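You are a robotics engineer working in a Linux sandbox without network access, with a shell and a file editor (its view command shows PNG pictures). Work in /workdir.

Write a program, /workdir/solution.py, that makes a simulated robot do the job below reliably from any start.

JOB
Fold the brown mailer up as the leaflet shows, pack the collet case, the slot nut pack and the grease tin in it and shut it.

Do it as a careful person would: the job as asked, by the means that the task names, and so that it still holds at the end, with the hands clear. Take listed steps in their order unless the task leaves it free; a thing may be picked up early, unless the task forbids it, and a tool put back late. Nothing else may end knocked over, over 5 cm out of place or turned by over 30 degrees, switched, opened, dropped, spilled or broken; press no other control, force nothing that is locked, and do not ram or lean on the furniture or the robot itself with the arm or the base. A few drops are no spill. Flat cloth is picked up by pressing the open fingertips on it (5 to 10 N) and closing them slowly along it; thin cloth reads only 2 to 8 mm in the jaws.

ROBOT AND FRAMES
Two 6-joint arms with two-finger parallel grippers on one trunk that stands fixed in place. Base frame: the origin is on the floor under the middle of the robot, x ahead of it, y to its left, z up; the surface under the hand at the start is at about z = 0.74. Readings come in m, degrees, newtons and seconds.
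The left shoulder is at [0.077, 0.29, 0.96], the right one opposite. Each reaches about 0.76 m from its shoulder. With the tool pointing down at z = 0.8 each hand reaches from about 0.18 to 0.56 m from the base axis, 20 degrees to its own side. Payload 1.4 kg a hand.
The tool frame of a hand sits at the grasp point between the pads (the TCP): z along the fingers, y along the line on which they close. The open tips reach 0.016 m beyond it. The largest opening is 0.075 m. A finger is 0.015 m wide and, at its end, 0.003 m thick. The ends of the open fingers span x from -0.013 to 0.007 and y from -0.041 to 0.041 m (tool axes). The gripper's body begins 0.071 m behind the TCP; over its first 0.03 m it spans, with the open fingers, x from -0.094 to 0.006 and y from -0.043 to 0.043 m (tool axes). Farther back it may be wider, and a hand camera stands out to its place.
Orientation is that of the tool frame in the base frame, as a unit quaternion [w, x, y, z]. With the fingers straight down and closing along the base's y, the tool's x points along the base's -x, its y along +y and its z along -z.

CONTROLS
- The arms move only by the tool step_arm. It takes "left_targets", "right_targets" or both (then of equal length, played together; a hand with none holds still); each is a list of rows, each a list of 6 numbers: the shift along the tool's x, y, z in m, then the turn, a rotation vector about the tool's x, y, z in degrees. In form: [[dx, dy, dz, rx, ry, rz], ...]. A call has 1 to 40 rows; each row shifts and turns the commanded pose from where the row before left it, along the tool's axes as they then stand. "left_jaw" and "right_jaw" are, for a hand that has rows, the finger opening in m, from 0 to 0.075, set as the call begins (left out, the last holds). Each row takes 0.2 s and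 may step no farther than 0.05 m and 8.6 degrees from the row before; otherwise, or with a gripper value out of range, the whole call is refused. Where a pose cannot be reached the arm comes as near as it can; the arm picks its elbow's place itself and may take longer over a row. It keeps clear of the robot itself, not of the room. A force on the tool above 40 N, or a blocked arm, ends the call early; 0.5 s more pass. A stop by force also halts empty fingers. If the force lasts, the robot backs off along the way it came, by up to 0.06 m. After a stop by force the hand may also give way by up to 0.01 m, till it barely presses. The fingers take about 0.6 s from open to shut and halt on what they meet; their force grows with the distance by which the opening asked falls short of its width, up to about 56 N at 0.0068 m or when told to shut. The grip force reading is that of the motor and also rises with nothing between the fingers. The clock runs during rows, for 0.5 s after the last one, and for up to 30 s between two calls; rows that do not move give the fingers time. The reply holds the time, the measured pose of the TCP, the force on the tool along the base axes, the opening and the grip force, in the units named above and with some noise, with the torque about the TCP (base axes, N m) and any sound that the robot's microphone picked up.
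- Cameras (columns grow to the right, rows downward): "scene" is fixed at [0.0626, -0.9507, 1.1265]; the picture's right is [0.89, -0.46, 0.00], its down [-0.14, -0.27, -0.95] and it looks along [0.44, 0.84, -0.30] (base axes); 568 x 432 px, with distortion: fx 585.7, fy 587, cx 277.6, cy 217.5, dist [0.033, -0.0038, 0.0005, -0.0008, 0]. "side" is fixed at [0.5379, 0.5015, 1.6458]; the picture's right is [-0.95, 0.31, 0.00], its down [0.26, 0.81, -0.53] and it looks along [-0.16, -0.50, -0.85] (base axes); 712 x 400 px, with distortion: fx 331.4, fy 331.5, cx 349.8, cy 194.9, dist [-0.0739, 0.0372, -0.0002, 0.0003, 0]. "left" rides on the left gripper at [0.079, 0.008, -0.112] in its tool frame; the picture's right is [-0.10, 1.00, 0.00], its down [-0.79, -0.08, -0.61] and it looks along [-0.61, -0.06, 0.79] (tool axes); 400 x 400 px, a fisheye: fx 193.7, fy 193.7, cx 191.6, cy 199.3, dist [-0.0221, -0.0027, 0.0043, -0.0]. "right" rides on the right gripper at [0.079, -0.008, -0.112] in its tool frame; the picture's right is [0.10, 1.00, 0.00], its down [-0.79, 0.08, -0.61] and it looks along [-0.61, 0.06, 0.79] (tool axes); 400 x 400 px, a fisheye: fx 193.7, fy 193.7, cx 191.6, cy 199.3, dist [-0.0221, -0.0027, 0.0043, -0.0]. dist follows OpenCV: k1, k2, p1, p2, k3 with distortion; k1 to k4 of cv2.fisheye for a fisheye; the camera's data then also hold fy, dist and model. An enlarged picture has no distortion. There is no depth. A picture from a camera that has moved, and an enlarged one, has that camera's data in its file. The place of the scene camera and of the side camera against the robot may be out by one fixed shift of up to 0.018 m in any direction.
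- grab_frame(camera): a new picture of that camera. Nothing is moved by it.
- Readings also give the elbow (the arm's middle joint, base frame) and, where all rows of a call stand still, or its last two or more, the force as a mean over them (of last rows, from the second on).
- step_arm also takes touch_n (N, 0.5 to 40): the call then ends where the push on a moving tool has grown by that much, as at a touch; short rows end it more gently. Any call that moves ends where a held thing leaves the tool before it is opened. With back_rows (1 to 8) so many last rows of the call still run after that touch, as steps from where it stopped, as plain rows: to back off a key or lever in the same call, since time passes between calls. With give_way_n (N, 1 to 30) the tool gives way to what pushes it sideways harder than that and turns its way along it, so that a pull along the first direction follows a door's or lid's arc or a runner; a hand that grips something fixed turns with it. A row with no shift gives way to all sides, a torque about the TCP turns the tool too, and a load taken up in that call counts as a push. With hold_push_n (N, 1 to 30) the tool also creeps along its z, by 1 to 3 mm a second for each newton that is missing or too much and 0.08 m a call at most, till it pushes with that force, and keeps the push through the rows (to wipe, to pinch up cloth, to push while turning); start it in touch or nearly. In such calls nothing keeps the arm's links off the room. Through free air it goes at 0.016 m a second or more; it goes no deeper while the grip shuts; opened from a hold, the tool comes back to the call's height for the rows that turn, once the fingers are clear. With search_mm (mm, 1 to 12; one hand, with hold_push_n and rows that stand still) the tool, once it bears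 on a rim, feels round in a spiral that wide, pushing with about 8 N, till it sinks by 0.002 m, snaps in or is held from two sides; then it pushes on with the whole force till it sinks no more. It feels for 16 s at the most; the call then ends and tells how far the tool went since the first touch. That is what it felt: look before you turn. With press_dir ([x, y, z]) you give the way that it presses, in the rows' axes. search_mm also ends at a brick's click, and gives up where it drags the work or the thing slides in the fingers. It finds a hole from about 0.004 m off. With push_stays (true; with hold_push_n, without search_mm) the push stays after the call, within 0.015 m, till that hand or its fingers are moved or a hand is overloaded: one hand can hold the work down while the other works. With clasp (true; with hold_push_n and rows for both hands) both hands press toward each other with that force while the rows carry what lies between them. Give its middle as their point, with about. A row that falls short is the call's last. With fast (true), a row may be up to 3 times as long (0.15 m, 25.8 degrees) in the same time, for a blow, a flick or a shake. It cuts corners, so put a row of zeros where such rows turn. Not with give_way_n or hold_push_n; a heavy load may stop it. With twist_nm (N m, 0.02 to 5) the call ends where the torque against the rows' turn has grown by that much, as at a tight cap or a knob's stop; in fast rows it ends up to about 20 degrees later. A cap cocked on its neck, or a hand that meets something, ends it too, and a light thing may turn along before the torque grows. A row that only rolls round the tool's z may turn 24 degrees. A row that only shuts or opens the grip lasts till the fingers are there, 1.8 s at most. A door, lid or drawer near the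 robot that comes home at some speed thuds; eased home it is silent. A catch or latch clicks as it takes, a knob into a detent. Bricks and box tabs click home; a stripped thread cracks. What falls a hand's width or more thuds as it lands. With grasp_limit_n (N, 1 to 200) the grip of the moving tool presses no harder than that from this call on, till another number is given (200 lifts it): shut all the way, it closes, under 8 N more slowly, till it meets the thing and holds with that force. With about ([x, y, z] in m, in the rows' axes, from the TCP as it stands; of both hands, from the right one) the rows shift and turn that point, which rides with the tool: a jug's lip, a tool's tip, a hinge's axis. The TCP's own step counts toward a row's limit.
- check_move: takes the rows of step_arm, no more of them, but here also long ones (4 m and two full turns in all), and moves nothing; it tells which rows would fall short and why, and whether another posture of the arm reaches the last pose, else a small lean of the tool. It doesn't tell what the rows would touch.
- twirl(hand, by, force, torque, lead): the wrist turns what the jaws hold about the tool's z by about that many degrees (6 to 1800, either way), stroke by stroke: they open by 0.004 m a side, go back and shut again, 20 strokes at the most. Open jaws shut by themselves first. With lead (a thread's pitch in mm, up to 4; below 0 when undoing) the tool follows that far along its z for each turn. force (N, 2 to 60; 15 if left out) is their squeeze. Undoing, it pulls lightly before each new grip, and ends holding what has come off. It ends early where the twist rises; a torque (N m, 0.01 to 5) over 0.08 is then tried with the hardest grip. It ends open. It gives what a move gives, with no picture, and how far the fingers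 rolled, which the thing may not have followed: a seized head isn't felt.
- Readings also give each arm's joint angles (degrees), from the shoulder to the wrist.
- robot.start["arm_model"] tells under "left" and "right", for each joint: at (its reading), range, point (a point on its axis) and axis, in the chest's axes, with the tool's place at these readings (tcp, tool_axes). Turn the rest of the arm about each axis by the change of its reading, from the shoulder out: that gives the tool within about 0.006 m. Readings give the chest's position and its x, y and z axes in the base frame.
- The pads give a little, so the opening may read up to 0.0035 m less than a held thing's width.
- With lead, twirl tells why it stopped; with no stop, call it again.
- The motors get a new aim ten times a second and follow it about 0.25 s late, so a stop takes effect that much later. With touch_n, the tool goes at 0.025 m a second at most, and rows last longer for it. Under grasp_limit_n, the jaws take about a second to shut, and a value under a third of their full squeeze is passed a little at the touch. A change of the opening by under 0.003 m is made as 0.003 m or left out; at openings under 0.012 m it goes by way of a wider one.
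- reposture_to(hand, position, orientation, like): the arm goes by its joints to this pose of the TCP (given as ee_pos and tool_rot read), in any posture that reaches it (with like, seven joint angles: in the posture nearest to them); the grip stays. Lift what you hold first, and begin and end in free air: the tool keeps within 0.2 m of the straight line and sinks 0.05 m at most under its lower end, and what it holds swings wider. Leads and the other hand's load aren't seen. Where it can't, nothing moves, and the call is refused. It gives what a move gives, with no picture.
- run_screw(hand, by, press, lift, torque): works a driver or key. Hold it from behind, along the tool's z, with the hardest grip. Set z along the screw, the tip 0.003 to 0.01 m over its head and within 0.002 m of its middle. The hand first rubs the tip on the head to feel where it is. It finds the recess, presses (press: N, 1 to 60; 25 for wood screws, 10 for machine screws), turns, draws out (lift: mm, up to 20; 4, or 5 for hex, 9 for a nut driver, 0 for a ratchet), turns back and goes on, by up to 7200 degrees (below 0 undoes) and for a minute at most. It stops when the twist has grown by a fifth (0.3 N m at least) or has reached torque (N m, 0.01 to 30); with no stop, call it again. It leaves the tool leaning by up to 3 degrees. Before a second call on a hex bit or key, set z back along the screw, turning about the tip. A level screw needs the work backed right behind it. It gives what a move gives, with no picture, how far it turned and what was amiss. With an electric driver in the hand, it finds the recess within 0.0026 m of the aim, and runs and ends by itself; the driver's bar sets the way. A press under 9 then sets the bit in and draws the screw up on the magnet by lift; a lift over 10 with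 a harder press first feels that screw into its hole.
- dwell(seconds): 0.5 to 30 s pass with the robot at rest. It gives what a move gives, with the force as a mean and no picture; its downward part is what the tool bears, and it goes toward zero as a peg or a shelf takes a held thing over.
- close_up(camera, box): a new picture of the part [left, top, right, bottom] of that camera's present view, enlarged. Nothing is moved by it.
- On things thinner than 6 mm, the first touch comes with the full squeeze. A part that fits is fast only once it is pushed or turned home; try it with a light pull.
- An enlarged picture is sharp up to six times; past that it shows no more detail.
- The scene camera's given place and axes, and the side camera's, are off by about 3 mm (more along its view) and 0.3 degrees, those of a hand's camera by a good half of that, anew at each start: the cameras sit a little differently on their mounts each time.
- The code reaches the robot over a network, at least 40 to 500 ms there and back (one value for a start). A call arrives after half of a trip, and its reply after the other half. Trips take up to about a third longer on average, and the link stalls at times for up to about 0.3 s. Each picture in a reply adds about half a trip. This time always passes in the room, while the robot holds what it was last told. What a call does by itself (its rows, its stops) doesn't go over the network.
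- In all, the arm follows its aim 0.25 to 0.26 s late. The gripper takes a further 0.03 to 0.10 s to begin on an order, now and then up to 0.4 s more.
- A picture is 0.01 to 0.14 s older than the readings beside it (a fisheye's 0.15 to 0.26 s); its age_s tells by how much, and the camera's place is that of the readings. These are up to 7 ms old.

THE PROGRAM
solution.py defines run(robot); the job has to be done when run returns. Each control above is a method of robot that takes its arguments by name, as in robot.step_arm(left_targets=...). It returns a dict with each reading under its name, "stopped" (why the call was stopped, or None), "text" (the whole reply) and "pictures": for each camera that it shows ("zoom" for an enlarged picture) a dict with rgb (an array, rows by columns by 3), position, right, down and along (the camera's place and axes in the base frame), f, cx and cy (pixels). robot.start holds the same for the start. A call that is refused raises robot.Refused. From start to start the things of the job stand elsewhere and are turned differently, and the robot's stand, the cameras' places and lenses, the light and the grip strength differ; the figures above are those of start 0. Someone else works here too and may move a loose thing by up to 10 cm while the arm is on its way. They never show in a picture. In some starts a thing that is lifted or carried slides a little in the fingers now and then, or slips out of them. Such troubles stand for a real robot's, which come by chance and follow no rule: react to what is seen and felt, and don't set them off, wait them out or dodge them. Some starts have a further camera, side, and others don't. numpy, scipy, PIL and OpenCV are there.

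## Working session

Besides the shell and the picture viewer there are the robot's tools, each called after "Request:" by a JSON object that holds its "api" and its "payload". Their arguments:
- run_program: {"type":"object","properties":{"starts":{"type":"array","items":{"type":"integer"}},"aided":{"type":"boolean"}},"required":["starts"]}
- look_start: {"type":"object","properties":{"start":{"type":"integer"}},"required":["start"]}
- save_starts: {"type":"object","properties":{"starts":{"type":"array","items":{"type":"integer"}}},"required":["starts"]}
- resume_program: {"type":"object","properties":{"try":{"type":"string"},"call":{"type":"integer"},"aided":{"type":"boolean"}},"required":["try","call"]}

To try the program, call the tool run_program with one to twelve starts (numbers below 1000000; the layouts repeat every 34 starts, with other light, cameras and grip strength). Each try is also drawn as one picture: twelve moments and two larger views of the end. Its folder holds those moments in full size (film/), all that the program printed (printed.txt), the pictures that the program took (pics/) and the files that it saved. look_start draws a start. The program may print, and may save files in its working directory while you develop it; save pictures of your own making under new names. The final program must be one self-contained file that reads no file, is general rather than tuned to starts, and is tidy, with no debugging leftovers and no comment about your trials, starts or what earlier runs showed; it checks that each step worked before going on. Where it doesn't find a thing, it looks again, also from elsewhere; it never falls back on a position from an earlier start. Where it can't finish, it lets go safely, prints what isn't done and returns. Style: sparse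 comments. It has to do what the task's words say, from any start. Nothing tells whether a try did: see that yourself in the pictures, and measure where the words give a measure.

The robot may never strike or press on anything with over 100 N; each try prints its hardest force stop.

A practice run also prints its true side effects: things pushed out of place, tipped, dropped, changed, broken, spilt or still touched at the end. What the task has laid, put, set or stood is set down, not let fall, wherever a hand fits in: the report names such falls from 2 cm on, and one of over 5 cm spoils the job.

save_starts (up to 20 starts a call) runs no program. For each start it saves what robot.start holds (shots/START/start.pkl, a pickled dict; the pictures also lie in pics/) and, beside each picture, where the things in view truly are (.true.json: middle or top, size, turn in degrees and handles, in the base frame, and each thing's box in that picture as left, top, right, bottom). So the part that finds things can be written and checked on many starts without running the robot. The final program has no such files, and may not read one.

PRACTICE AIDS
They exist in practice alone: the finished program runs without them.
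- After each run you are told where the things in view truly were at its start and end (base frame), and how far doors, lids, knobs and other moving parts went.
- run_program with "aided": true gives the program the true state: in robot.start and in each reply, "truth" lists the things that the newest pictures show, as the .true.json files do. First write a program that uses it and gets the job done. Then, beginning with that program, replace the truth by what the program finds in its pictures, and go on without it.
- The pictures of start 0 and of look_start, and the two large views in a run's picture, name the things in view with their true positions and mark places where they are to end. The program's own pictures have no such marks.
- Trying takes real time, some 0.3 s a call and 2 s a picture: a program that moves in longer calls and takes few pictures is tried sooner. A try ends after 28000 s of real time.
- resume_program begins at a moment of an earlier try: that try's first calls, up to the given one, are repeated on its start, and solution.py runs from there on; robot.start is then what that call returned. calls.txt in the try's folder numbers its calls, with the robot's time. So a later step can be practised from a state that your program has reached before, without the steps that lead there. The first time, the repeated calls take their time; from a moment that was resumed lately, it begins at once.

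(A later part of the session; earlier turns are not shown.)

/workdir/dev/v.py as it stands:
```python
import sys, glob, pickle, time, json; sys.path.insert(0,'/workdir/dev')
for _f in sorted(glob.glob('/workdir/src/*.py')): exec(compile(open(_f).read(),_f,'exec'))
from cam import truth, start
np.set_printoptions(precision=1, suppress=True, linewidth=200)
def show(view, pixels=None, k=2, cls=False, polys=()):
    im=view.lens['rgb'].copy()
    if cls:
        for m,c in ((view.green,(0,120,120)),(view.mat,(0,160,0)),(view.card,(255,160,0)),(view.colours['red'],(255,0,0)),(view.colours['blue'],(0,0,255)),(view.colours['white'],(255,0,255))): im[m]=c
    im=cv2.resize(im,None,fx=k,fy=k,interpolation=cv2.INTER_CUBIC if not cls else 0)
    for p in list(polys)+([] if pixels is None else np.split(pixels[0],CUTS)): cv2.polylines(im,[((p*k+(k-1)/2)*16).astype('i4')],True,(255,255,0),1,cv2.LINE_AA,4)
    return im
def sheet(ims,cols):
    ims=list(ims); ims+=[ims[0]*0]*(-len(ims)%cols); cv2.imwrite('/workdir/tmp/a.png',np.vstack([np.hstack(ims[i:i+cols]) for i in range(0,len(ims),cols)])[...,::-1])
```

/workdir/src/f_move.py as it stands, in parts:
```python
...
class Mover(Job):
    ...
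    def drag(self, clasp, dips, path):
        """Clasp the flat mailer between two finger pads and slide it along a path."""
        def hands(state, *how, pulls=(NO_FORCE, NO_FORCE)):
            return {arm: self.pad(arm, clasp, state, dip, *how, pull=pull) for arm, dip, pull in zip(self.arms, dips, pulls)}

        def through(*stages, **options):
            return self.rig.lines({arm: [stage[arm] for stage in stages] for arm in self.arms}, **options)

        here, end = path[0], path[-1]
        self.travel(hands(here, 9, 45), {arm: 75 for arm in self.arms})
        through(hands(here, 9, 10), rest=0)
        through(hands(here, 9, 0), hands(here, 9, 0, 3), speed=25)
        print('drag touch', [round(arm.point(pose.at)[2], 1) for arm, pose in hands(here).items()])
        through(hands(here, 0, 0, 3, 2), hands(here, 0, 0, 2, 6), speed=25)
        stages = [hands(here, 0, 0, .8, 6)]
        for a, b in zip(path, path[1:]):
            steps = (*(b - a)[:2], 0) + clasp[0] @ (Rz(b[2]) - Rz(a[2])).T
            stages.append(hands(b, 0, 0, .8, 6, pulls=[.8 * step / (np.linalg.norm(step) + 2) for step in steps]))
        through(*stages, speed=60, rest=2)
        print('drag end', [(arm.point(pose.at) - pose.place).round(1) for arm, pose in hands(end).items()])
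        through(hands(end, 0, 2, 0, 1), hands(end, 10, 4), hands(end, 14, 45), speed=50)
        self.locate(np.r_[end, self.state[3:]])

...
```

```bash
cd /workdir && for s in 8 23 34 35 45 54; do echo "## $s"; awk '/== saved e/{f=1} f' runs/075_start$s/log.txt | grep  '(90, \|near\|shut\|slid\|press\|click\|stopp\|rolling\|hooked' | cut -c1-150 | head -24; done
```

```text
## 8
[263] (90, 38, 17, 12, 38, 44, 3, 28, 0) at [-60  -4  85] F [ 2  1 -2] w43.8 | 358,135 y-89.2 t0 front=82 feR=90 beR=94 outerR=90 topR=38 innerR=16
[266] hooked at [-97  16 113] F [-1 -1  0] w74.9 | 357,136 y-88.2 t0 back=89 lid=2 wingL=8 beR=90 topR=40 innerR=14
[270] (90, 88, 58, 0, 36, 44, 3, 42, 1) at [-61  -3  26] F [ 0  2 -2] w43.8 | 356,136 y-87.6 t0 front=83 topR=85 innerR=57
[271] near at [-82  -1  23] F [ 2  1 -2] w34.2 | 356,131 y-86.9 t0 wingL=6 topR=88
[272] shut at [-85   0  24] F [-2  0  0] w8.6 | 357,140 y-86.9 t0 wingL=7 topR=70 innerR=110
  [274] stopped: stopped in row 13 (right hand): the force on the tool passed its limit at 40 N (the readings are from after th
[274] slid 3.2 at [-93  -7   6] F [  0   1 -12] w10.6 | 355,131 y-86.9 t0 wingL=5 topR=73 innerR=106
[281] press (60, 0) at [-98   2  59] F [ 0  0 -1] w0.0 | 356,130 y-86.3 t0 
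[282] press (58, 5) at [-98   1  58] F [ 0  0 -8] w0.0 | 356,130 y-86.3 t0 topR=76 innerR=103
[283] press (58, 12) at [-99   0  56] F [  0   0 -12] w0.0 | 356,130 y-86.3 t0 topR=78 innerR=101
[284] press (57, 20) at [-99   0  55] F [  0   0 -14] w0.0 | 356,130 y-86.3 t0 
rolling a side wall in: the tabs do not go into their slots
  [312] text: heard: click, click
[313] (90, 38, 17, 12, 38, 44, 3, 28, 0) at [-43  -4  58] F [-4 -1  0] w44.2 | 370,130 y-89.0 t0 front=87
[316] hooked at [-99  13 112] F [ 0 -1  0] w74.9 | 368,121 y-88.5 t18 feL=72
[320] (90, 88, 58, 0, 36, 44, 3, 42, 1) at [-60  -6  26] F [-1  2 -3] w44.2 | 369,115 y-88.7 t25 outerL=-2 topR=81
[321] near at [-78   2  20] F [ 0  0 -1] w34.2 | 359,111 y-80.7 t0 
[322] shut at [-92   2  21] F [-1 -1  1] w2.6 | 359,111 y-80.7 t0 
[324] slid 0.1 at [-100  -11    3] F [-1  0 -9] w2.2 | 354,105 y-77.6 t0 
[329] press (60, 0) at [-101    3   63] F [0 0 0] w0.0 | 352,97 y-73.9 t0 
[330] press (58, 5) at [-112   -8   42] F [ 0  0 -1] w0.0 | 352,97 y-73.9 t0 
[331] press (58, 12) at [-124  -26   21] F [-1  0 -2] w0.0 | 351,94 y-73.9 t0 
[332] press (57, 20) at [-136  -39    5] F [-1 -1 -6] w0.0 | 346,81 y-79.5 t3 lid=3 topR=80
rolling a side wall in: the tabs do not go into their slots
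## 23
[242] (90, 38, 17, 12, 38, 44, 3, 28, 0) at [-59  -4  82] F [ 1  1 -3] w44.0 | 385,21 y-88.5 t0 feR=90 beR=90 outerR=90 topR=39 innerR=20
[245] hooked at [-97  17 117] F [ 1 -2  0] w75.1 | 385,21 y-88.5 t0 back=88 wingL=7
[249] (90, 88, 58, 0, 36, 44, 3, 42, 1) at [-62  -3  20] F [ 0  1 -2] w44.0 | 384,21 y-87.5 t0 topR=88 innerR=59
[250] near at [-82   0  18] F [ 1  1 -2] w34.0 | 384,16 y-87.5 t0 wingL=6 topR=90
[251] shut at [-91   0  20] F [-1 -1  1] w8.5 | 385,20 y-87.8 t0 topR=71 innerR=110
  [253] text: heard: click, click
[253] slid 2.9 at [-93  -9   3] F [ 0  0 -9] w9.2 | 382,18 y-87.6 t0 front=88 topR=80 innerR=100
  [277] stopped: stopped in row 6 (left hand): the force on the tool passed its limit at 40 N (the readings are from after the 
rolling a side wall in: stopped in row 6 (left hand): the force on the tool passed its limit at 40 N (the readings are from after the stop); the comma
[312] (90, 38, 17, 12, 38, 44, 3, 28, 0) at [-59  -5  81] F [ 1  1 -1] w44.0 | 392,25 y-85.7 t0 feL=90 beL=90 outerL=90 topL=32 innerL=29
[316] (90, 88, 58, 0, 36, 44, 3, 42, 1) at [-61  -5  21] F [-1  1 -2] w44.0 | 392,25 y-85.7 t0 outerL=88 topL=98 innerL=46
[317] near at [-79   0  18] F [ 1  1 -2] w34.0 | 392,25 y-85.7 t0 innerL=51
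[318] shut at [-90   0  21] F [-1 -1  1] w8.9 | 392,25 y-86.0 t0 outerL=90 topL=70 innerL=110
  [320] text: heard: click, click
[320] slid 1.4 at [-91 -11   3] F [-1 -1 -7] w9.6 | 392,25 y-86.0 t0 topL=83 innerL=97
[464] (90, 12) at [25  0 49] F [  0  -1 -14] w0.0 | 405,30 y-91.8 t0 lid=91 tuck=88
[465] (90, 20) at [23 -2 47] F [  0  -1 -20] w0.0 | 405,30 y-91.8 t0 
FAILED Trouble('the mailer does not look as it should') [('shut', 1677), ('g', 1766), ('inspect', 866)]
## 34
[229] (90, 38, 17, 12, 38, 44, 3, 28, 0) at [-60  -2  82] F [ 2  0 -2] w44.0 | 376,44 y-87.3 t0 feR=90 beR=93 outerR=90 topR=42 innerR=17
[232] hooked at [-99  19 114] F [ 1 -1  0] w75.1 | 376,44 y-87.5 t0 back=88 wingL=6 beR=90
[236] (90, 88, 58, 0, 36, 44, 3, 42, 1) at [-63  -2  19] F [ 0  1 -3] w44.0 | 375,44 y-86.9 t0 front=84 topR=88 innerR=60
[237] near at [-84   1  18] F [ 1  1 -3] w34.3 | 376,39 y-86.3 t0 wingL=4 topR=90
[238] shut at [-89   0  19] F [-1  0  1] w8.9 | 375,47 y-86.5 t0 topR=76 innerR=105
  [240] text: heard: click, click
[240] slid 2.5 at [-93 -10   3] F [  0   2 -13] w9.7 | 372,43 y-86.5 t0 front=88 topR=81 innerR=99
[272] (90, 38, 17, 12, 38, 44, 3, 28, 0) at [-58  -2  80] F [ 1  1 -3] w44.0 | 374,40 y-86.6 t0 feL=90 beL=90 outerL=90 topL=41 innerL=21
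[276] (90, 88, 58, 0, 36, 44, 3, 42, 1) at [-62   0  20] F [-1  2 -3] w44.0 | 374,40 y-86.6 t0 outerL=89 topL=98 innerL=52
[277] near at [-76   4  18] F [ 0  0 -2] w34.0 | 374,40 y-86.6 t0 innerL=51
[278] shut at [-87   3  19] F [-2 -1  3] w8.4 | 374,40 y-86.6 t0 outerL=90 topL=70 innerL=111
[280] slid 52.6 at [-88   3  20] F [  0   4 -22] w8.4 | 374,40 y-86.6 t0 topL=72 innerL=108
[286] press (60, 0) at [-91   3  60] F [ 1  1 -4] w0.0 | 374,40 y-86.6 t0 topL=79 innerL=100
  [287] text: heard: click, click
[287] press (58, 5) at [-91   3  59] F [  1   3 -11] w0.0 | 374,40 y-86.6 t0 
## 35
[193] (90, 38, 17, 12, 38, 44, 3, 28, 0) at [-59  -2  83] F [ 1  1 -2] w43.9 | 390,47 y-88.6 t0 back=78 feR=90 beR=92 outerR=90 topR=40 innerR=16
[196] hooked at [-99  20 115] F [ 1 -2  0] w75.0 | 389,47 y-88.5 t0 back=89 beR=90
[200] (90, 88, 58, 0, 36, 44, 3, 42, 1) at [-62  -2  21] F [-1  1 -2] w43.9 | 389,47 y-88.2 t0 topR=85 innerR=60
[201] near at [-79   5  19] F [ 0  1 -2] w34.0 | 390,47 y-87.6 t0 front=84 lid=1 outerR=89 topR=88 innerR=59
[202] shut at [-88   3  20] F [-1  0  1] w8.7 | 388,49 y-87.6 t0 topR=71 innerR=109
[204] slid 2.0 at [-93  -7   3] F [  0   0 -10] w9.5 | 386,44 y-88.2 t0 topR=80 innerR=101
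[209] press (60, 0) at [-93   4  59] F [ 0  0 -1] w0.0 | 386,43 y-88.2 t0 
  [210] text: heard: click, click
[210] press (58, 5) at [-93   3  57] F [ 0  0 -6] w0.0 | 386,43 y-88.2 t0 front=88 topR=81 innerR=98
[243] (90, 38, 17, 12, 38, 44, 3, 28, 0) at [-61  -5  80] F [ 1  1 -3] w43.9 | 387,41 y-88.5 t0 feL=90 beL=90 outerL=90 topL=41 innerL=16
[247] (90, 88, 58, 0, 36, 44, 3, 42, 1) at [-63  -4  19] F [-1  0 -2] w44.0 | 387,41 y-88.5 t0 outerL=89 topL=98 innerL=51
[248] near at [-77   1  18] F [ 0  1 -2] w34.2 | 387,41 y-88.5 t0 innerL=50
[249] shut at [-88   1  22] F [-1 -1  2] w8.7 | 387,41 y-88.5 t1 outerL=90 topL=75 innerL=105
  [251] text: heard: click, click
[251] slid 1.9 at [-89 -10   3] F [-1 -2 -7] w9.5 | 387,41 y-88.5 t0 topL=84 innerL=96
[413] (90, 12) at [24  1 48] F [ -1   0 -10] w0.0 | 406,33 y-90.0 t0 lid=91 tuck=88 wingL=89 wingR=89
[414] (90, 20) at [23 -1 46] F [  0   1 -20] w0.0 | 406,33 y-90.0 t0 
FAILED Trouble('the mailer does not look as it should') [('shut', 1677), ('g', 1766), ('inspect', 866)]
## 45
[236] (90, 38, 17, 12, 38, 44, 3, 28, 0) at [-63  -3  80] F [ 2  1 -3] w44.0 | 391,26 y-88.5 t0 feR=90 beR=91 outerR=90 topR=39 innerR=17
[239] hooked at [-99  18 117] F [ 0 -1  0] w75.1 | 390,26 y-87.5 t0 back=89 wingL=5 topR=40
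[243] (90, 88, 58, 0, 36, 44, 3, 42, 1) at [-62  -2  21] F [-1  2 -2] w44.0 | 390,26 y-87.5 t0 front=84 topR=87 innerR=59
[244] near at [-83   1  18] F [ 1  1 -2] w34.0 | 390,21 y-86.9 t0 wingL=4 topR=90
[245] shut at [-88   2  20] F [-1  0  1] w8.6 | 391,28 y-87.6 t1 topR=77 innerR=103
  [247] text: heard: click, click
[247] slid 5.2 at [-91  -6   3] F [-2 -1 -9] w9.5 | 388,26 y-87.5 t0 front=88 topR=82 innerR=99
[278] (90, 38, 17, 12, 38, 44, 3, 28, 0) at [-66 -13  72] F [ 1  1 -1] w44.0 | 389,24 y-87.6 t0 
[282] (90, 88, 58, 0, 36, 44, 3, 42, 1) at [-75 -11  13] F [ 1  0 -1] w44.0 | 389,24 y-87.6 t0 
[283] near at [-81   1  18] F [ 0  0 -1] w34.0 | 389,24 y-87.6 t0 
[284] shut at [-89   1  19] F [-2 -1  2] w2.7 | 389,24 y-87.3 t1 front=89 feL=89
[286] slid 5.3 at [-90  -1   8] F [-1 -2 -8] w3.0 | 388,24 y-86.9 t0 front=92
[293] press (60, 0) at [-92   2  58] F [ 0  0 -1] w0.0 | 388,24 y-87.1 t0 feL=83 beL=74
[294] press (58, 5) at [-101  -13   40] F [ 0  0 -1] w0.0 | 388,24 y-87.1 t0 
[295] press (58, 12) at [-115  -39   19] F [ 0  0 -1] w0.0 | 388,24 y-87.2 t0 
[296] press (57, 20) at [-131  -66    1] F [-1  0 -5] w0.0 | 388,24 y-87.2 t0 
rolling a side wall in: the tabs do not go into their slots
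rolling a side wall in: the finger does not get under the side
[356] (90, 38, 17, 12, 38, 44, 3, 28, 0) at [-60  -4  80] F [ 0  1 -3] w44.0 | 391,22 y-88.2 t0 feL=90 beL=90 outerL=90 topL=42 innerL=16
[360] (90, 88, 58, 0, 36, 44, 3, 42, 1) at [-61  -1  22] F [ 0  1 -4] w44.0 | 391,22 y-88.2 t0 outerL=88 topL=98 innerL=48
[361] near at [-76   4  20] F [ 0  0 -2] w34.0 | 391,22 y-88.2 t0 
[362] shut at [-88   4  22] F [-1 -1  1] w8.6 | 391,23 y-88.2 t0 front=88 outerL=90 topL=73 innerL=107
  [364] text: heard: click, click
[364] slid 2.0 at [-89  -5   5] F [-2 -1 -7] w9.7 | 391,23 y-88.2 t0 back=89 topL=84 innerL=97
## 54
[188] (90, 38, 17, 12, 38, 44, 3, 28, 0) at [-58  -3  83] F [ 1  1 -2] w43.9 | 394,22 y-87.1 t0 feR=90 beR=91 outerR=90 topR=38 innerR=19
[191] hooked at [-99  17 115] F [ 1 -2  1] w74.8 | 394,22 y-86.9 t0 back=90
[195] (90, 88, 58, 0, 36, 44, 3, 42, 1) at [-62  -2  20] F [ 0  2 -2] w43.9 | 394,22 y-86.9 t0 beR=90 topR=89 innerR=58
[196] near at [-82   1  19] F [ 1  1 -1] w34.2 | 394,17 y-86.3 t0 
[197] shut at [-86   2  21] F [0 0 1] w8.8 | 395,26 y-86.3 t0 topR=71 innerR=109
  [199] text: heard: click, click
[199] slid 7.8 at [-85  -1  15] F [  0   1 -12] w9.3 | 395,26 y-86.3 t0 front=88 topR=80 innerR=100
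[233] (90, 38, 17, 12, 38, 44, 3, 28, 0) at [-58  -6  82] F [ 1  1 -3] w43.9 | 395,22 y-86.3 t0 feL=90 beL=90 outerL=90 topL=38 innerL=21
[237] (90, 88, 58, 0, 36, 44, 3, 42, 1) at [-61  -4  22] F [ 0  2 -3] w43.9 | 395,22 y-86.3 t0 outerL=88 topL=98 innerL=46
[238] near at [-78  -1  19] F [ 0  1 -3] w34.1 | 395,22 y-86.3 t0 innerL=50
[239] shut at [-89   0  22] F [-2 -1  2] w8.6 | 395,22 y-86.3 t0 outerL=90 topL=69 innerL=111 topR=81
  [241] text: heard: click, click
[241] slid 1.6 at [-90 -12   4] F [-1 -1 -9] w9.6 | 395,22 y-86.3 t0 front=89 topL=83 innerL=98
  [244] stopped: stopped in row 2 (right hand): the force on the tool passed its limit at 40 N (the readings are from after the
rolling a side wall in: stopped in row 2 (right hand): the force on the tool passed its limit at 40 N (the readings are from after the stop); the comm
```

```bash
cd /workdir && grep -n '^\[26[0-9]\]\|^\[27[0-8]\]\|^\[3[0-5][0-9]\]' runs/075_start45/log.txt | cut -c1-150 | head -24; echo; awk '/\[253\]/{f=1} f' runs/075_start23/log.txt | cut -c1-190 | head -22;  for s in 8 23 34 35 39 45 49 54; do echo "## $s"; grep -A2 'prise touch' runs/075_start$s/log.txt | grep -v '^--' | cut -c1-110 | sed 's/|.*t[0-9]//' | paste - - - | cut -c1-190; done
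```

```text
84:[261] wall held at [-91   1  12] F [  0   1 -11] w8.9 | 388,25 y-87.0 t0 
87:[266] prised 66 r44/54 at [-168   -1   40] F [ 3 -1  0] w51.8 | 389,24 y-87.6 t1 lid=0 wingL=2
88:[267] let go | 389,24 y-87.5 t0 
89:[270] under at [-192   -2    6] F [1 0 0] w32.1 | 389,24 y-87.6 t0 
90:[271] scooped | 389,24 y-87.6 t0 
91:[278] (90, 38, 17, 12, 38, 44, 3, 28, 0) at [-66 -13  72] F [ 1  1 -1] w44.0 | 389,24 y-87.6 t0 
101:[306] seen [394.7  22.5 -87.7] err [ 6.7 -1.5 -0.7] tuck=0/4 topL=-0/-12 innerL=0/13
102:[312] wall held at [-92  -1  11] F [  0   1 -11] w8.9 | 389,24 y-87.5 t0 
105:[317] prised 65 r45/54 at [-169    2   40] F [4 0 0] w51.6 | 390,23 y-87.6 t1 wingL=4
106:[318] let go | 390,23 y-87.5 t0 
107:[324] under at [-203   -3    3] F [ 8  2 -3] w32.1 | 390,23 y-87.6 t0 
109:[333] seen [396.3  21.5 -88.4] err [ 6.3 -1.5 -0.9] tuck=0/4 topL=0/-36 innerL=-1/35
110:[339] wall held at [-93   0  12] F [  0   0 -11] w8.6 | 390,22 y-87.5 t0 
113:[344] prised 54 r51/54 at [-180    0   42] F [ 5  1 -3] w52.4 | 390,22 y-87.9 t0 topL=32 innerL=18
114:[345] let go | 390,22 y-87.5 t0 topL=11 innerL=3
115:[348] under at [-191   -2    4] F [ 1 -1  1] w32.1 | 391,22 y-87.8 t0 
116:[349] scooped | 391,22 y-88.1 t0 front=90 back=87 outerL=13 topL=15 innerL=5
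117:[356] (90, 38, 17, 12, 38, 44, 3, 28, 0) at [-60  -4  80] F [ 0  1 -3] w44.0 | 391,22 y-88.2 t0 feL=90 beL=90 outerL=90 topL=42 innerL=16

  [253] text: heard: click, click
[253] slid 2.9 at [-93  -9   3] F [ 0  0 -9] w9.2 | 382,18 y-87.6 t0 front=88 topR=80 innerR=100
[256] out | 382,17 y-87.5 t0 
[261] seen [378.5  21.  -86.7] err [-3.5  4.   0.8] beL=82/85
[267] wall held at [-90   0  13] F [  1   2 -12] w8.9 | 382,18 y-87.5 t0 
prise touch [-10.9  -3.8  -2. ]
prise edge [ 2.7 -3.6 -1.3]
[272] prised 58 r53/54 at [-178   -3   45] F [ 6  0 -2] w52.2 | 383,18 y-87.8 t0 lid=1 topL=28 innerL=30
[273] let go | 383,18 y-88.2 t0 topL=9 innerL=10
  [277] stopped: stopped in row 6 (left hand): the force on the tool passed its limit at 40 N (the readings are from after the 
rolling a side wall in: stopped in row 6 (left hand): the force on the tool passed its limit at 40 N (the readings are from after the stop); the commanded pose is now the measured one
[286] seen [386.1  29.6 -84.9] err [-4.9  4.6  0.6] beL=82/86 topL=9/-7 innerL=10/22
[292] wall held at [-90   0  12] F [  2   0 -12] w8.9 | 391,25 y-85.7 t0 
prise touch [-10.4  -4.5  -1.9]
prise edge [24.8 -0.7  1.7]
[297] prised 66 r45/54 at [-169   -2   41] F [4 0 3] w51.8 | 391,25 y-85.7 t2 wingL=8 outerL=14 topL=22 innerL=21
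[298] let go | 391,25 y-85.7 t0 wingL=6 topL=10 innerL=11
[304] under at [-190   -3    4] F [0 0 0] w31.8 | 392,25 y-85.8 t0 outerL=-1
[305] scooped | 392,25 y-85.7 t0 outerL=16
[312] (90, 38, 17, 12, 38, 44, 3, 28, 0) at [-59  -5  81] F [ 1  1 -1] w44.0 | 392,25 y-85.7 t0 feL=90 beL=90 outerL=90 topL=32 innerL=29
[316] (90, 88, 58, 0, 36, 44, 3, 42, 1) at [-61  -5  21] F [-1  1 -2] w44.0 | 392,25 y-85.7 t0 outerL=88 topL=98 innerL=46
[317] near at [-79   0  18] F [ 1  1 -2] w34.0 | 392,25 y-85.7 t0 innerL=51
## 8
prise touch [-12.4  -1.4  -0.5]	prise edge [ 2.5 -1.1 -0.2]	[104] prised 40 r48/50 at [-127  -77   31] F [3 2 0] w74.9  feL=39
prise touch [-11.2  -0.    0.9]	prise edge [ 3.1 -1.9  1.3]	[136] prised 22 r42/44 at [-121  166   15] F [ 6 -1  1] w74.9  wingL=18
prise touch [-11.7  -2.7  -0.8]	prise edge [ 4.4 -2.  -0.1]	[248] prised 54 r53/54 at [-182   -2   43] F [ 5  1 -2] w52.2  topR=32 innerR=17
## 23
prise touch [-14.1   0.7  -2. ]	prise edge [ 3.2  2.3 -1.5]	[112] prised 41 r47/50 at [-126  -73   31] F [3 1 0] w75.1  feL=41
prise touch [-11.1  -1.5  -3.2]	prise edge [ 4.5 -3.8 -2.2]	[150] prised 30 r40/44 at [-116  165   20] F [ 6 -1  0] w75.1  wingL=29
prise touch [-12.1  -0.7  -2.1]	prise edge [ 4.  -0.7 -1.4]	[227] prised 59 r46/54 at [-174   -2   39] F [ 3  0 -1] w52.2  outerR=9 topR=30 innerR=19
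prise touch [-10.9  -3.8  -2. ]	prise edge [ 2.7 -3.6 -1.3]	[272] prised 58 r53/54 at [-178   -3   45] F [ 6  0 -2] w52.2  lid=1 topL=28 innerL=30
prise touch [-10.4  -4.5  -1.9]	prise edge [24.8 -0.7  1.7]	[297] prised 66 r45/54 at [-169   -2   41] F [4 0 3] w51.8  wingL=8 outerL=14 topL=22 innerL
## 34
prise touch [-12.1  -2.2  -0.3]	prise edge [-3.4 -3.2 -0.1]	[88] prised 37 r48/50 at [-128  -78   29] F [ 4  0 -1] w75.1  feL=36
prise touch [-11.7  -1.   -0.1]	prise edge [ 4.1 -2.6  0.1]	[127] prised 24 r40/44 at [-118  166   17] F [ 6 -1  0] w75.1  wingL=22
prise touch [-12.6  -1.8  -1.3]	prise edge [ 3.1 -1.8 -0.6]	[214] prised 53 r51/54 at [-181   -2   41] F [ 4  0 -1] w52.4  wingR=-0 topR=34 innerR=18
prise touch [-12.7  -1.5   0.8]	prise edge [4.8 1.  1.3]	[259] prised 50 r52/54 at [-184    1   40] F [ 6  0 -3] w52.4  topL=24 innerL=22
## 35
prise touch [-13.4  -3.3  -2. ]	prise edge [ 2.8 -0.3 -1.6]	[54] prised 55 r42/50 at [-114  -66   34] F [0 0 0] w75.0  feL=9
prise touch [-12.2  -3.5  -2.8]	prise edge [ 5.  -5.3 -1.9]	[91] prised 25 r39/44 at [-117  163   17] F [ 7 -1  0] w75.0  wingL=24
prise touch [-13.2   0.3  -2.1]	prise edge [ 4.4 -1.6 -1.9]	[178] prised 49 r50/54 at [-183   -2   38] F [ 5  0 -1] w52.4  topR=32 innerR=17
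prise touch [-11.6  -2.9  -2.3]	prise edge [ 5.2 -2.7 -1.7]	[228] prised 54 r50/54 at [-180   -3   41] F [4 0 0] w52.4  topL=34 innerL=17
## 39
prise touch [-11.6  -1.4  -1.5]	prise edge [ 3.  -0.5 -1.2]	[86] prised 39 r48/50 at [-127  -76   30] F [3 0 0] w75.0  feL=38
prise touch [-10.5  -4.6  -2.4]	prise edge [ 4.5 -6.4 -1.9]	[119] prised 23 r40/44 at [-119  162   15] F [ 6 -1  0] w75.0  wingL=22
prise touch [-12.2  -1.   -1.4]	prise edge [ 3.2 -4.6 -0.7]	[205] prised 61 r49/54 at [-173   -5   43] F [ 3  0 -1] w52.2  lid=-0 outerR=7 topR=37 inner
## 45
prise touch [-12.2  -0.6  -1.4]	prise edge [ 3.   3.1 -0.9]	[119] prised 41 r48/50 at [-126  -72   31] F [3 0 0] w75.1  feL=40
prise touch [-11.7  -3.6  -1. ]	prise edge [ 4.1 -6.  -0.6]	[144] prised 35 r41/44 at [-115  162   23] F [ 7  1 -1] w74.8  wingL=33
prise touch [-12.3  -1.6  -1.9]	prise edge [ 4.3  0.5 -1.7]	[221] prised 61 r47/54 at [-173   -1   41] F [ 3 -1  0] w52.1  outerR=10 topR=33 innerR=16
prise touch [-11.5  -1.4  -0.7]	prise edge [ 4.4 -0.9 -0.5]	[266] prised 66 r44/54 at [-168   -1   40] F [ 3 -1  0] w51.8  lid=0 wingL=2
prise touch [-12.1  -0.7  -1.1]	prise edge [ 5.1  1.5 -0.5]	[317] prised 65 r45/54 at [-169    2   40] F [4 0 0] w51.6  wingL=4
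prise touch [-11.6  -0.2  -1. ]	prise edge [ 6.1  0.4 -0.5]	[344] prised 54 r51/54 at [-180    0   42] F [ 5  1 -3] w52.4  topL=32 innerL=18
## 49
prise touch [-11.9  -0.5  -0.7]	prise edge [ 3.7 -0.7 -0.8]	[79] prised 41 r47/50 at [-126  -76   31] F [ 4  0 -1] w75.0  feL=39
prise touch [-10.3  -2.1  -1.4]	prise edge [ 4.8 -5.  -1. ]	[104] prised 29 r40/44 at [-116  163   19] F [6 0 0] w75.0  wingL=27
prise touch [-12.4  -1.1  -2.5]	prise edge [ 4.6 -1.2 -1.7]	[181] prised 48 r51/54 at [-184   -2   38] F [4 0 0] w52.5  topR=28 innerR=15
prise touch [-9.6 -1.7 -0.8]	prise edge [ 2.3 -2.5 -0.5]	[233] prised 54 r53/54 at [-182   -3   43] F [ 5  0 -4] w52.2  topL=22 innerL=32
prise touch [-11.6  -0.5  -0.8]	prise edge [ 6.2 -0.2 -0.3]	[300] prised 61 r42/54 at [-170   -1   37] F [ 4 -1  3] w51.6  feL=86 beL=87 outerL=62 topL=
## 54
prise touch [-13.   -1.7  -1.4]	prise edge [ 2.9  0.3 -1.2]	[74] prised 41 r47/50 at [-125  -75   31] F [ 4  0 -1] w75.0  feL=40
prise touch [-11.9  -1.8  -1.6]	prise edge [ 3.8 -3.9 -0.8]	[99] prised 26 r41/44 at [-118  164   18] F [ 6 -2  0] w75.0  wingL=23
prise touch [-12.3  -1.8  -2.2]	prise edge [ 4.9  0.  -1.5]	[175] prised 56 r48/54 at [-177    0   40] F [ 4 -1 -1] w52.2  topR=36 innerR=20
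prise touch [-10.2  -3.   -1.2]	prise edge [ 4.2 -1.  -0.5]	[218] prised 54 r50/54 at [-180   -2   41] F [5 0 0] w52.1  topL=31 innerL=22
```

```bash
cd /workdir && for s in 8 23 34 35 39 45 49 54; do echo "## $s"; grep -A2 'drag end' runs/075_start$s/log.txt | grep -v '^--' | sed 's/array//g; s/drag end//; s/ |.*//; s/err.*//; s/  */ /g' | paste - - - | cut -c1-230; done
```

```text
## 8
 [([ 5.1, -0.9, -0.4]), ([-2.1, 3.6, 2.6])]	[57] drag [[-50, -107], [-40, 257]] [3, 26] [323.2 162.6 170.7] -> [340.9 125.1 223.7]	[60] seen [ 336.9 123.8 -138.9] 
 [([ 10.1, -29.2, 0.7]), ([ 1.3, 39.5, 5.4])]	[66] drag [[-204, 0], [140, 76]] [14, 3] [ 336.9 123.8 -138.9] -> [376. 70. -90.]	[69] seen [ 282.6 67.7 -124. ] 
 [([ 1.3, -4.6, 0.6]), ([5.2, 6.2, 2.2])]	[75] drag [[-140, 76], [140, 76]] [3, 3] [ 282.6 67.7 -124. ] -> [376. 70. -90.]	[78] seen [375.7 69.7 -89.3] 
 [([-2.9, -7.7, -0.1]), ([ 1.8, -1.6, -0.4])]	[165] drag [[-204, 0], [204, 0]] (3, 3) [374. 55.4 -90.2] -> [367. 135. -90.]	[168] seen [374.4 128.8 -88.1] 
 [([-1.6, -2.5, 0.1]), ([ 2.9, 4.3, -0.6])]	[174] drag [[-204, 0], [204, 0]] (3, 3) [374.4 128.8 -88.1] -> [367. 135. -90.]	[177] seen [375.7 136.1 -90.2] 
 [([-1.1, -1.3, 0.1]), ([-0.6, 4.8, -0.5])]	[183] drag [[-204, 0], [204, 0]] (3, 3) [375.7 136.1 -90.2] -> [367. 135. -90.]	[186] seen [368.3 135.2 -89.9] 
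 [([-5.8, 0.7, -0.3]), ([-0.3, -1.5, -0.3])]	[235] drag [[-204, 0], [204, 0]] (3, 3) [369. 135.2 -86.5] -> [367. 135. -90.]	[238] seen [362. 132.4 -89.2] 
 [([-9.6, -4.4, -0.1]), ([ 3.5, -2.2, -0.7])]	[300] drag [[-204, 0], [204, 0]] (3, 3) [359.4 128.2 -86.3] -> [367. 135. -90.]	[303] seen [373.8 132. -88.1] 
 [([-20.7, -18.7, 0.4]), ([ 9. , 22.6, 4.3])]	[348] drag [[-204, 0], [204, 0]] (3, 3) [349.2 77. -79.3] -> [367. 135. -90.]	[351] seen [388. 127. -84.3] 
 [([-5.8, -6.9, -0.1]), ([ 5.2, 25.5, 1.5])]	[357] drag [[-204, 0], [204, 0]] (3, 3) [388. 127. -84.3] -> [367. 135. -90.]	[360] seen [385.4 129.3 -86. ] 
 [([ 1.3, -7.8, -0.1]), ([ 5.8, 24. , 0.5])]	[366] drag [[-204, 0], [204, 0]] (3, 3) [385.4 129.3 -86. ] -> [367. 135. -90.]	[369] seen [387.4 129.2 -85.4] 
## 23
 [([ 34. , -40.8, 12.6]), ([-31.2, 29.8, 0.6])]	[65] drag [[128, -96], [-104, 197]] [26, 14] [557. 50.8 112.7] -> [454. 79.7 178.2]	[68] seen [515.8 22.3 124.9] 
 [([ 40.2, -41. , 12.2]), ([-40.3, 26.3, 0.6])]	[74] drag [[50, -107], [-40, 257]] [26, 26] [515.8 22.3 124.9] -> [415.2 106.4 210.6]	[77] seen [469.1 38.2 152.3] 
 [([ 38.3, -35.5, 11. ]), ([-41.2, 25.8, 0.7])]	[83] drag [[-50, -107], [40, 257]] [14, 26] [469.1 38.2 152.3] -> [375.5 59.3 237.3]	[86] seen [483.2 75.7 161.7] 
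 [([ 3.3, 0.9, -0.9]), ([-3.1, 3. , -0.1])]	[92] drag [[-50, -107], [-40, 257]] [14, 26] [483.2 75.7 161.7] -> [413.6 111.5 215.9]	[95] seen [ 414.6 116.9 -147.2] 
 [([ 1.4, -2.2, -1.3]), ([ 3. , 4.3, -1.4])]	[101] drag [[-204, 0], [140, 76]] [14, 3] [ 414.6 116.9 -147.2] -> [385. 35. -90.]	[104] seen [390.7 36.3 -89.4] 
 [([ 0. , -4.4, -1.5]), ([-0.5, 2.1, -1.9])]	[139] drag [[-204, 0], [204, 0]] (3, 3) [394.2 38. -91.9] -> [385. 35. -90.]	[142] seen [384.8 34.3 -89.6] 
## 34
 [([-32.9, -29.8, 1.1]), ([28.3, 31.6, 6.7])]	[43] drag [[40, 257], [-50, -107]] [14, 14] [491.4 58.8 40. ] -> [424. 23. -28.4]	[46] seen [421.8 80.4 -3.6] 
 [([-31.6, -26.7, 0.1]), ([31.7, 44. , 11.6])]	[68] drag [[-104, 197], [128, -96]] [14, 26] [407.2 82.2 -3.2] -> [383.1 38.8 -76.7]	[71] seen [465.9 -58.3 -38.1] 
 [([-5.3, 1.1, 0. ]), ([ 4.3, 2.4, -0. ])]	[77] drag [[-140, 76], [204, 0]] [3, 26] [465.9 -58.3 -38.1] -> [385. 35. -90.]	[80] seen [384.4 34.9 -89. ] 
 [([-11.9, -7.6, -0. ]), ([ 4.2, -2.4, -0.5])]	[201] drag [[-204, 0], [204, 0]] (3, 3) [383.9 17.7 -86.3] -> [382. 30.5 -90. ]	[204] seen [381.4 30.9 -89.8] 
## 35
 [([ 3.4, -4.1, -1.3]), ([ 0.2, 5.5, -2.3])]	[43] drag [[-140, 76], [140, 76]] [3, 3] [340.1 -18.7 -65.9] -> [376. 35. -90.]	[46] seen [378.5 37.8 -91.5] 
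 [([-2.4, -3.7, -2. ]), ([ 1.3, 2.1, -1. ])]	[120] drag [[-204, 0], [204, 0]] (3, 3) [378.3 24. -89.7] -> [377. 51.4 -90. ]	[123] seen [383.1 49.9 -89.5] 
## 39
 [([ 5.3, -5.6, -0.4]), ([ 2.9, 1.4, -0. ])]	[75] drag [[-204, 0], [204, 0]] [3, 3] [308.2 105.1 -84.5] -> [382. 35. -90.]	[78] seen [386.3 33.2 -89.5] 
 [([-1.3, -5.7, -1.6]), ([-2. , 0. , -0.1])]	[107] drag [[-204, 0], [204, 0]] (3, 3) [390. 33.7 -90.9] -> [382. 35. -90.]	[110] seen [382.8 33. -89.7] 
 [([-3.3, 0.2, -1.6]), ([-2. , 0.5, -0.6])]	[193] drag [[-204, 0], [204, 0]] (3, 3) [379.4 22.3 -86.5] -> [372. 30.5 -90. ]	[196] seen [372.5 31.1 -90.5] 
## 45
 [([-37.4, -23.5, 2.3]), ([38.8, 40.6, 12.8])]	[47] drag [[-40, 257], [50, -107]] [26, 14] [488.6 -16. 3.2] -> [418.8 8.1 -56.7]	[50] seen [503. -47.4 -5.5] 
 [([-34.1, -24.9, 2.1]), ([35.8, 44.1, 12.8])]	[56] drag [[-104, 197], [128, -96]] [26, 26] [503. -47.4 -5.5] -> [406.5 19.1 -77. ]	[59] seen [511.1 -51.5 -9.3] 
 [([-13.5, -33.8, 2.1]), ([25.7, 46.3, 12.4])]	[65] drag [[-128, 96], [128, -96]] [3, 26] [511.1 -51.5 -9.3] -> [408.1 18.8 -77.6]	[68] seen [494.4 -54. -10.5] 
 [([-1.1, -2.3, -1.1]), ([ 5.2, 2.3, -1.8])]	[74] drag [[-40, 257], [-50, -107]] [26, 3] [494.4 -54. -10.5] -> [445.5 -23.7 -43.6]	[77] seen [448.4 -23.6 -43.9] 
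 [([ 4.8, -3.5, -0.7]), ([-2.4, 4.8, -1.9])]	[92] drag [[-140, 76], [204, 0]] [3, 26] [448.4 -23.6 -44. ] -> [395. 35. -90.]	[95] seen [394.7 35.9 -90.6] 
## 49
 [([-3.8, 4. , -1.2]), ([ 6.9, 3. , -1.1])]	[41] drag [[-128, 96], [-50, -107]] [3, 3] [ 406.5 -101.7 20.9] -> [380.3 -7.1 -63.9]	[44] seen [396.8 -5.1 -57.7] 
 [([ 3. , -3.3, -0.8]), ([ 3.2, 5.2, -1.4])]	[68] drag [[-204, 0], [204, 0]] [3, 3] [397. -5.1 -57.8] -> [385. 35. -90.]	[71] seen [388.3 36.2 -89.8] 
## 54
 [([ 0.4, -3.5, -1.1]), ([ 0.8, 4.4, -1.4])]	[63] drag [[-204, 0], [204, 0]] [3, 3] [ 386.2 -174.1 -45.8] -> [385. 35. -90.]	[66] seen [385.3 35.7 -89.6] 
```

```bash
cd /workdir && cat dev/dry.py; cat tmp/d2.py; grep -h 'hold ' runs/075_*/log.txt | sed 's/|.*//' | awk '{k=$3" "$4" "$5; a[k]=a[k] " |" $0} END{for(k in a) print k, a[k]}' | sed 's/\[[0-9]*\] hold [-0-9]* [-0-9]* [0-9]* at//g; s/w0.0//g; s/  */ /g' | cut -c1-700
```

```text
exec(open('/workdir/dev/v.py').read())
LAY=pickle.load(open('/workdir/tmp/layouts.pkl','rb'))
def tell(*a,**k): pass
snap=where=tell
class Fake:
    class Refused(Exception): pass
    def __init__(s,st):
        s.start=st; s.P={}; s.w={'left':75.,'right':75.}; s.n=0; s.log=[]; s.job=None; s.tag=''; s.held={}
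        for h in s.w:
            w,x,y,z=st[h+'_tool_rot']; s.P[h]=(A(st[h+'_ee_pos'])*1000-TABLE,Rotation.from_quat([x,y,z,w]).as_matrix())
    def reply(s):
        r=dict(stopped=None,text='heard: click, click'); s.n+=1
        for h,(p,R) in s.P.items():
            x,y,z,w=Rotation.from_matrix(R).as_quat(); r.update({h+'_tool_rot':[w,x,y,z],h+'_ee_pos':(p+TABLE)/1000,h+'_width':s.w[h]/1000,h+'_wrist_force':[0,0,0],h+'_gripper_force':0})
        return r
    def step_arm(s,**k):
        for h,sd in (('left',1),('right',-1)):
            if h+'_jaw' in k:
                j=k[h+'_jaw']*1000; s.w[h]=next((t for t in (44,42,38) if abs(j-(t-4.5))<.01),max(j,2.2))
            for row in k.get(h+'_targets',[]):
                p,R=s.P[h]; s.P[h]=p+R@A(row[:3])*1000,R@rot(row[3:]); s.log.append((s.tag,sd,inverse(sd,*s.P[h]),s.w[h]))
        return s.reply()
    def dwell(s,**k): return s.reply()
Folder.still_pinched=lambda *a:None
Arm.row=lambda s,q,at=TIP,push=NO_FORCE:(setattr(s,'goal',q),setattr(s,'push',push),forward(s.side,q)[:2])[2]
true_pose=lambda side,q,way,fix: forward(side,q)[:2]
def make(L,cls):
    f=Fake(start(9)); j=cls(f); b=Bench.__new__(Bench); b.__dict__.update(L['bench']); j.bench=b; j.locate(flat(*L['blank']))
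    for t in j.things: t.place,t.yaw=A([*L['items'][t.name][:2],0]),L['items'][t.name][2]
    j.find=lambda *a,**k:None; j.look=lambda a:None
    return f,j
fit_mailer=lambda views,guess,spread,before:(guess,0)
def report(f,j,n=3):
    worst={}
    for tag,sd,q,w in f.log:
        c,r=hull(sd,q,w); x,_,z=c[:-4].T
        for k,v in (('leaf',(j.bench.off_leaflet(c)-r).min()),('wall',(j.bench.wall-c[:,0]-r).min()),('plate',(np.hypot(np.maximum(x-150,0),np.maximum(abs(z-130)-35,0))-r[:-4]).min()),('joint',2*leeway(q)+8)):
            key=f'{tag}:{k}{"RL"[sd>0]}'; worst[key]=min(worst.get(key,999),v)
    return ' '.join(f'{k}={v:.0f}' for k,v in sorted(worst.items(),key=lambda i:i[1])[:n] if v<(16 if 'plate' in k else 8))
def layout(s):
    L=pickle.loads(pickle.dumps(LAY[s])); b=L['bench']; b['near']=round((b['near']+12)/50)*50; b['wall']=b['near']+500
    return L
SPH='tip mid slant body side'.split()*2+'cam barrel wrist motor j4 forearm'.split()
def detail(f,j,kind,lim=5):
    last=None
    for tag,sd,q,w in f.log:
        c,r=hull(sd,q,w); x,_,z=c.T
        g={'leaf':j.bench.off_leaflet(c)-r,'wall':j.bench.wall-x-r,'plate':np.r_[(np.hypot(np.maximum(x-150,0),np.maximum(abs(z-130)-35,0))-r)[:-4],[99]*4]}[kind]
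        if g.min()<lim:
            p,R=forward(sd,q)[:2]; tip=(p+R@TIP-j.centre)@j.axes; k=g.argmin()
            if last is None or np.linalg.norm(tip-last)>25: print0(tag,'RL'[sd>0],'tip',tip.round(),'z',(R[:,2]@j.axes*100).round(),SPH[k],((c[k]-j.centre)@j.axes).round(),{SPH[i]:round(g[i]) for i in np.flatnonzero(g<lim)}); last=tip
exec(open('/workdir/dev/dry.py').read())
print0=print
def print(*a,**k): pass
Rig.settle=lambda *a,**k:None
for s in map(int,sys.argv[1:]):
    f,j=make(layout(s),Closer); ev=[]; t=time.time()
    def wrapf(name):
        g=getattr(j,name)
        def h(*a,**k):
            old=f.tag; f.tag=name+''.join(x for x in a if isinstance(x,str))
            try: return g(*a,**k)
            except Trouble as e: ev.append(f'TROUBLE {f.tag} {e}')
            finally: f.tag=old
        setattr(j,name,h)
    for n in 'raise_front raise_back hold_base fold_ear erect lift_side roll_side stow tuck_wings tuck_flap inspect square_up carry_box lock_side'.split(): wrapf(n)
    j.travel({a:j.rest(a) for a in j.arms}); j.arrange(); f.log=[]
    j.fold_front(); j.fold_back(); j.fold_ears(); j.fold_sides(); j.pack(); j.shut()
    print0(s,*ev,j.state[:2].round(),j.bench.near,j.bench.corner[:2].round(),report(f,j,4),f'n{f.n} {time.time()-t:.0f}s',flush=True)
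-24 3 11 | [-25 -3 -1] F [ 0 -1 -12] | [-24 -1 -1] F [ 0 -1 -11] | [-25 -3 -1] F [-1 -1 -9] | [-26 -2 -1] F [ 1 -1 -12] | [-27 2 1] F [ 2 1 -14] | [-25 3 1] F [ 3 1 -15] | [-27 -1 -2] F [ 0 0 -12] | [-27 0 -1] F [ 0 0 -12] | [-27 -1 -1] F [ 1 -1 -12] | [-26 -1 -1] F [ 2 1 -10] | [-26 -1 0] F [-1 0 -9] | [-25 -1 -1] F [ 0 1 -11] | [-25 0 0] F [ 1 0 -11] | [-26 -2 0] F [ 1 0 -13] | [-26 0 -1] F [ 1 1 -12] | [-27 0 -1] F [ 0 -1 -11] | [-27 0 -1] F [ 2 2 -14] | [-26 2 0] F [ 1 -1 -12] | [-25 -3 -3] F [ 0 -1 -11] | [-23 1 0] F [ 0 0 -9] | [-23 0 0] F [ 1 0 -11] | [-27 -2 -2] F [ -1 0 -12] | [-24 0 0] F [ 0 1 -11] | [-26 1 0] F [ 2 0 -11] | [-29 2 -2] F [ 2 1 -14] | [-24 1 1] F [ 2 0 -14] | [-25 3
-30 15 16 | [-31 7 -3] F [ 2 1 -18] | [-32 10 -3] F [ 0 0 -20] | [-36 11 -3] F [ 2 1 -17] | [-33 10 -3] F [ 2 1 -19] | [-33 10 -3] F [ 3 1 -20] | [-32 10 -4] F [ -1 -2 -14] | [-33 8 -3] F [ 0 -1 -16] | [-35 13 -2] F [ 1 0 -16] 
-45 162 14 | [-48 157 -4] F [ 1 2 -17] | [-48 157 -4] F [ 1 0 -17] | [-49 156 -5] F [ -1 0 -13] | [-49 159 -4] F [ 2 1 -16] | [-49 158 -3] F [ 0 1 -15] | [-48 156 -6] F [ 0 0 -16] | [-47 156 -4] F [ 1 1 -14] | [-49 158 -2] F [ 2 0 -17] 
-50 0 14 | [-51 -4 -2] F [ 1 0 -16] | [-53 -6 -2] F [ -1 -1 -14] | [-55 -4 -2] F [ 0 0 -14] | [-55 -3 -2] F [ 0 1 -14] | [-55 -3 -2] F [ 1 0 -15] | [-51 -5 -3] F [ 0 -1 -13] | [-53 -5 -3] F [ 1 -1 -15] | [-53 -3 -1] F [ 1 0 -14] 
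```

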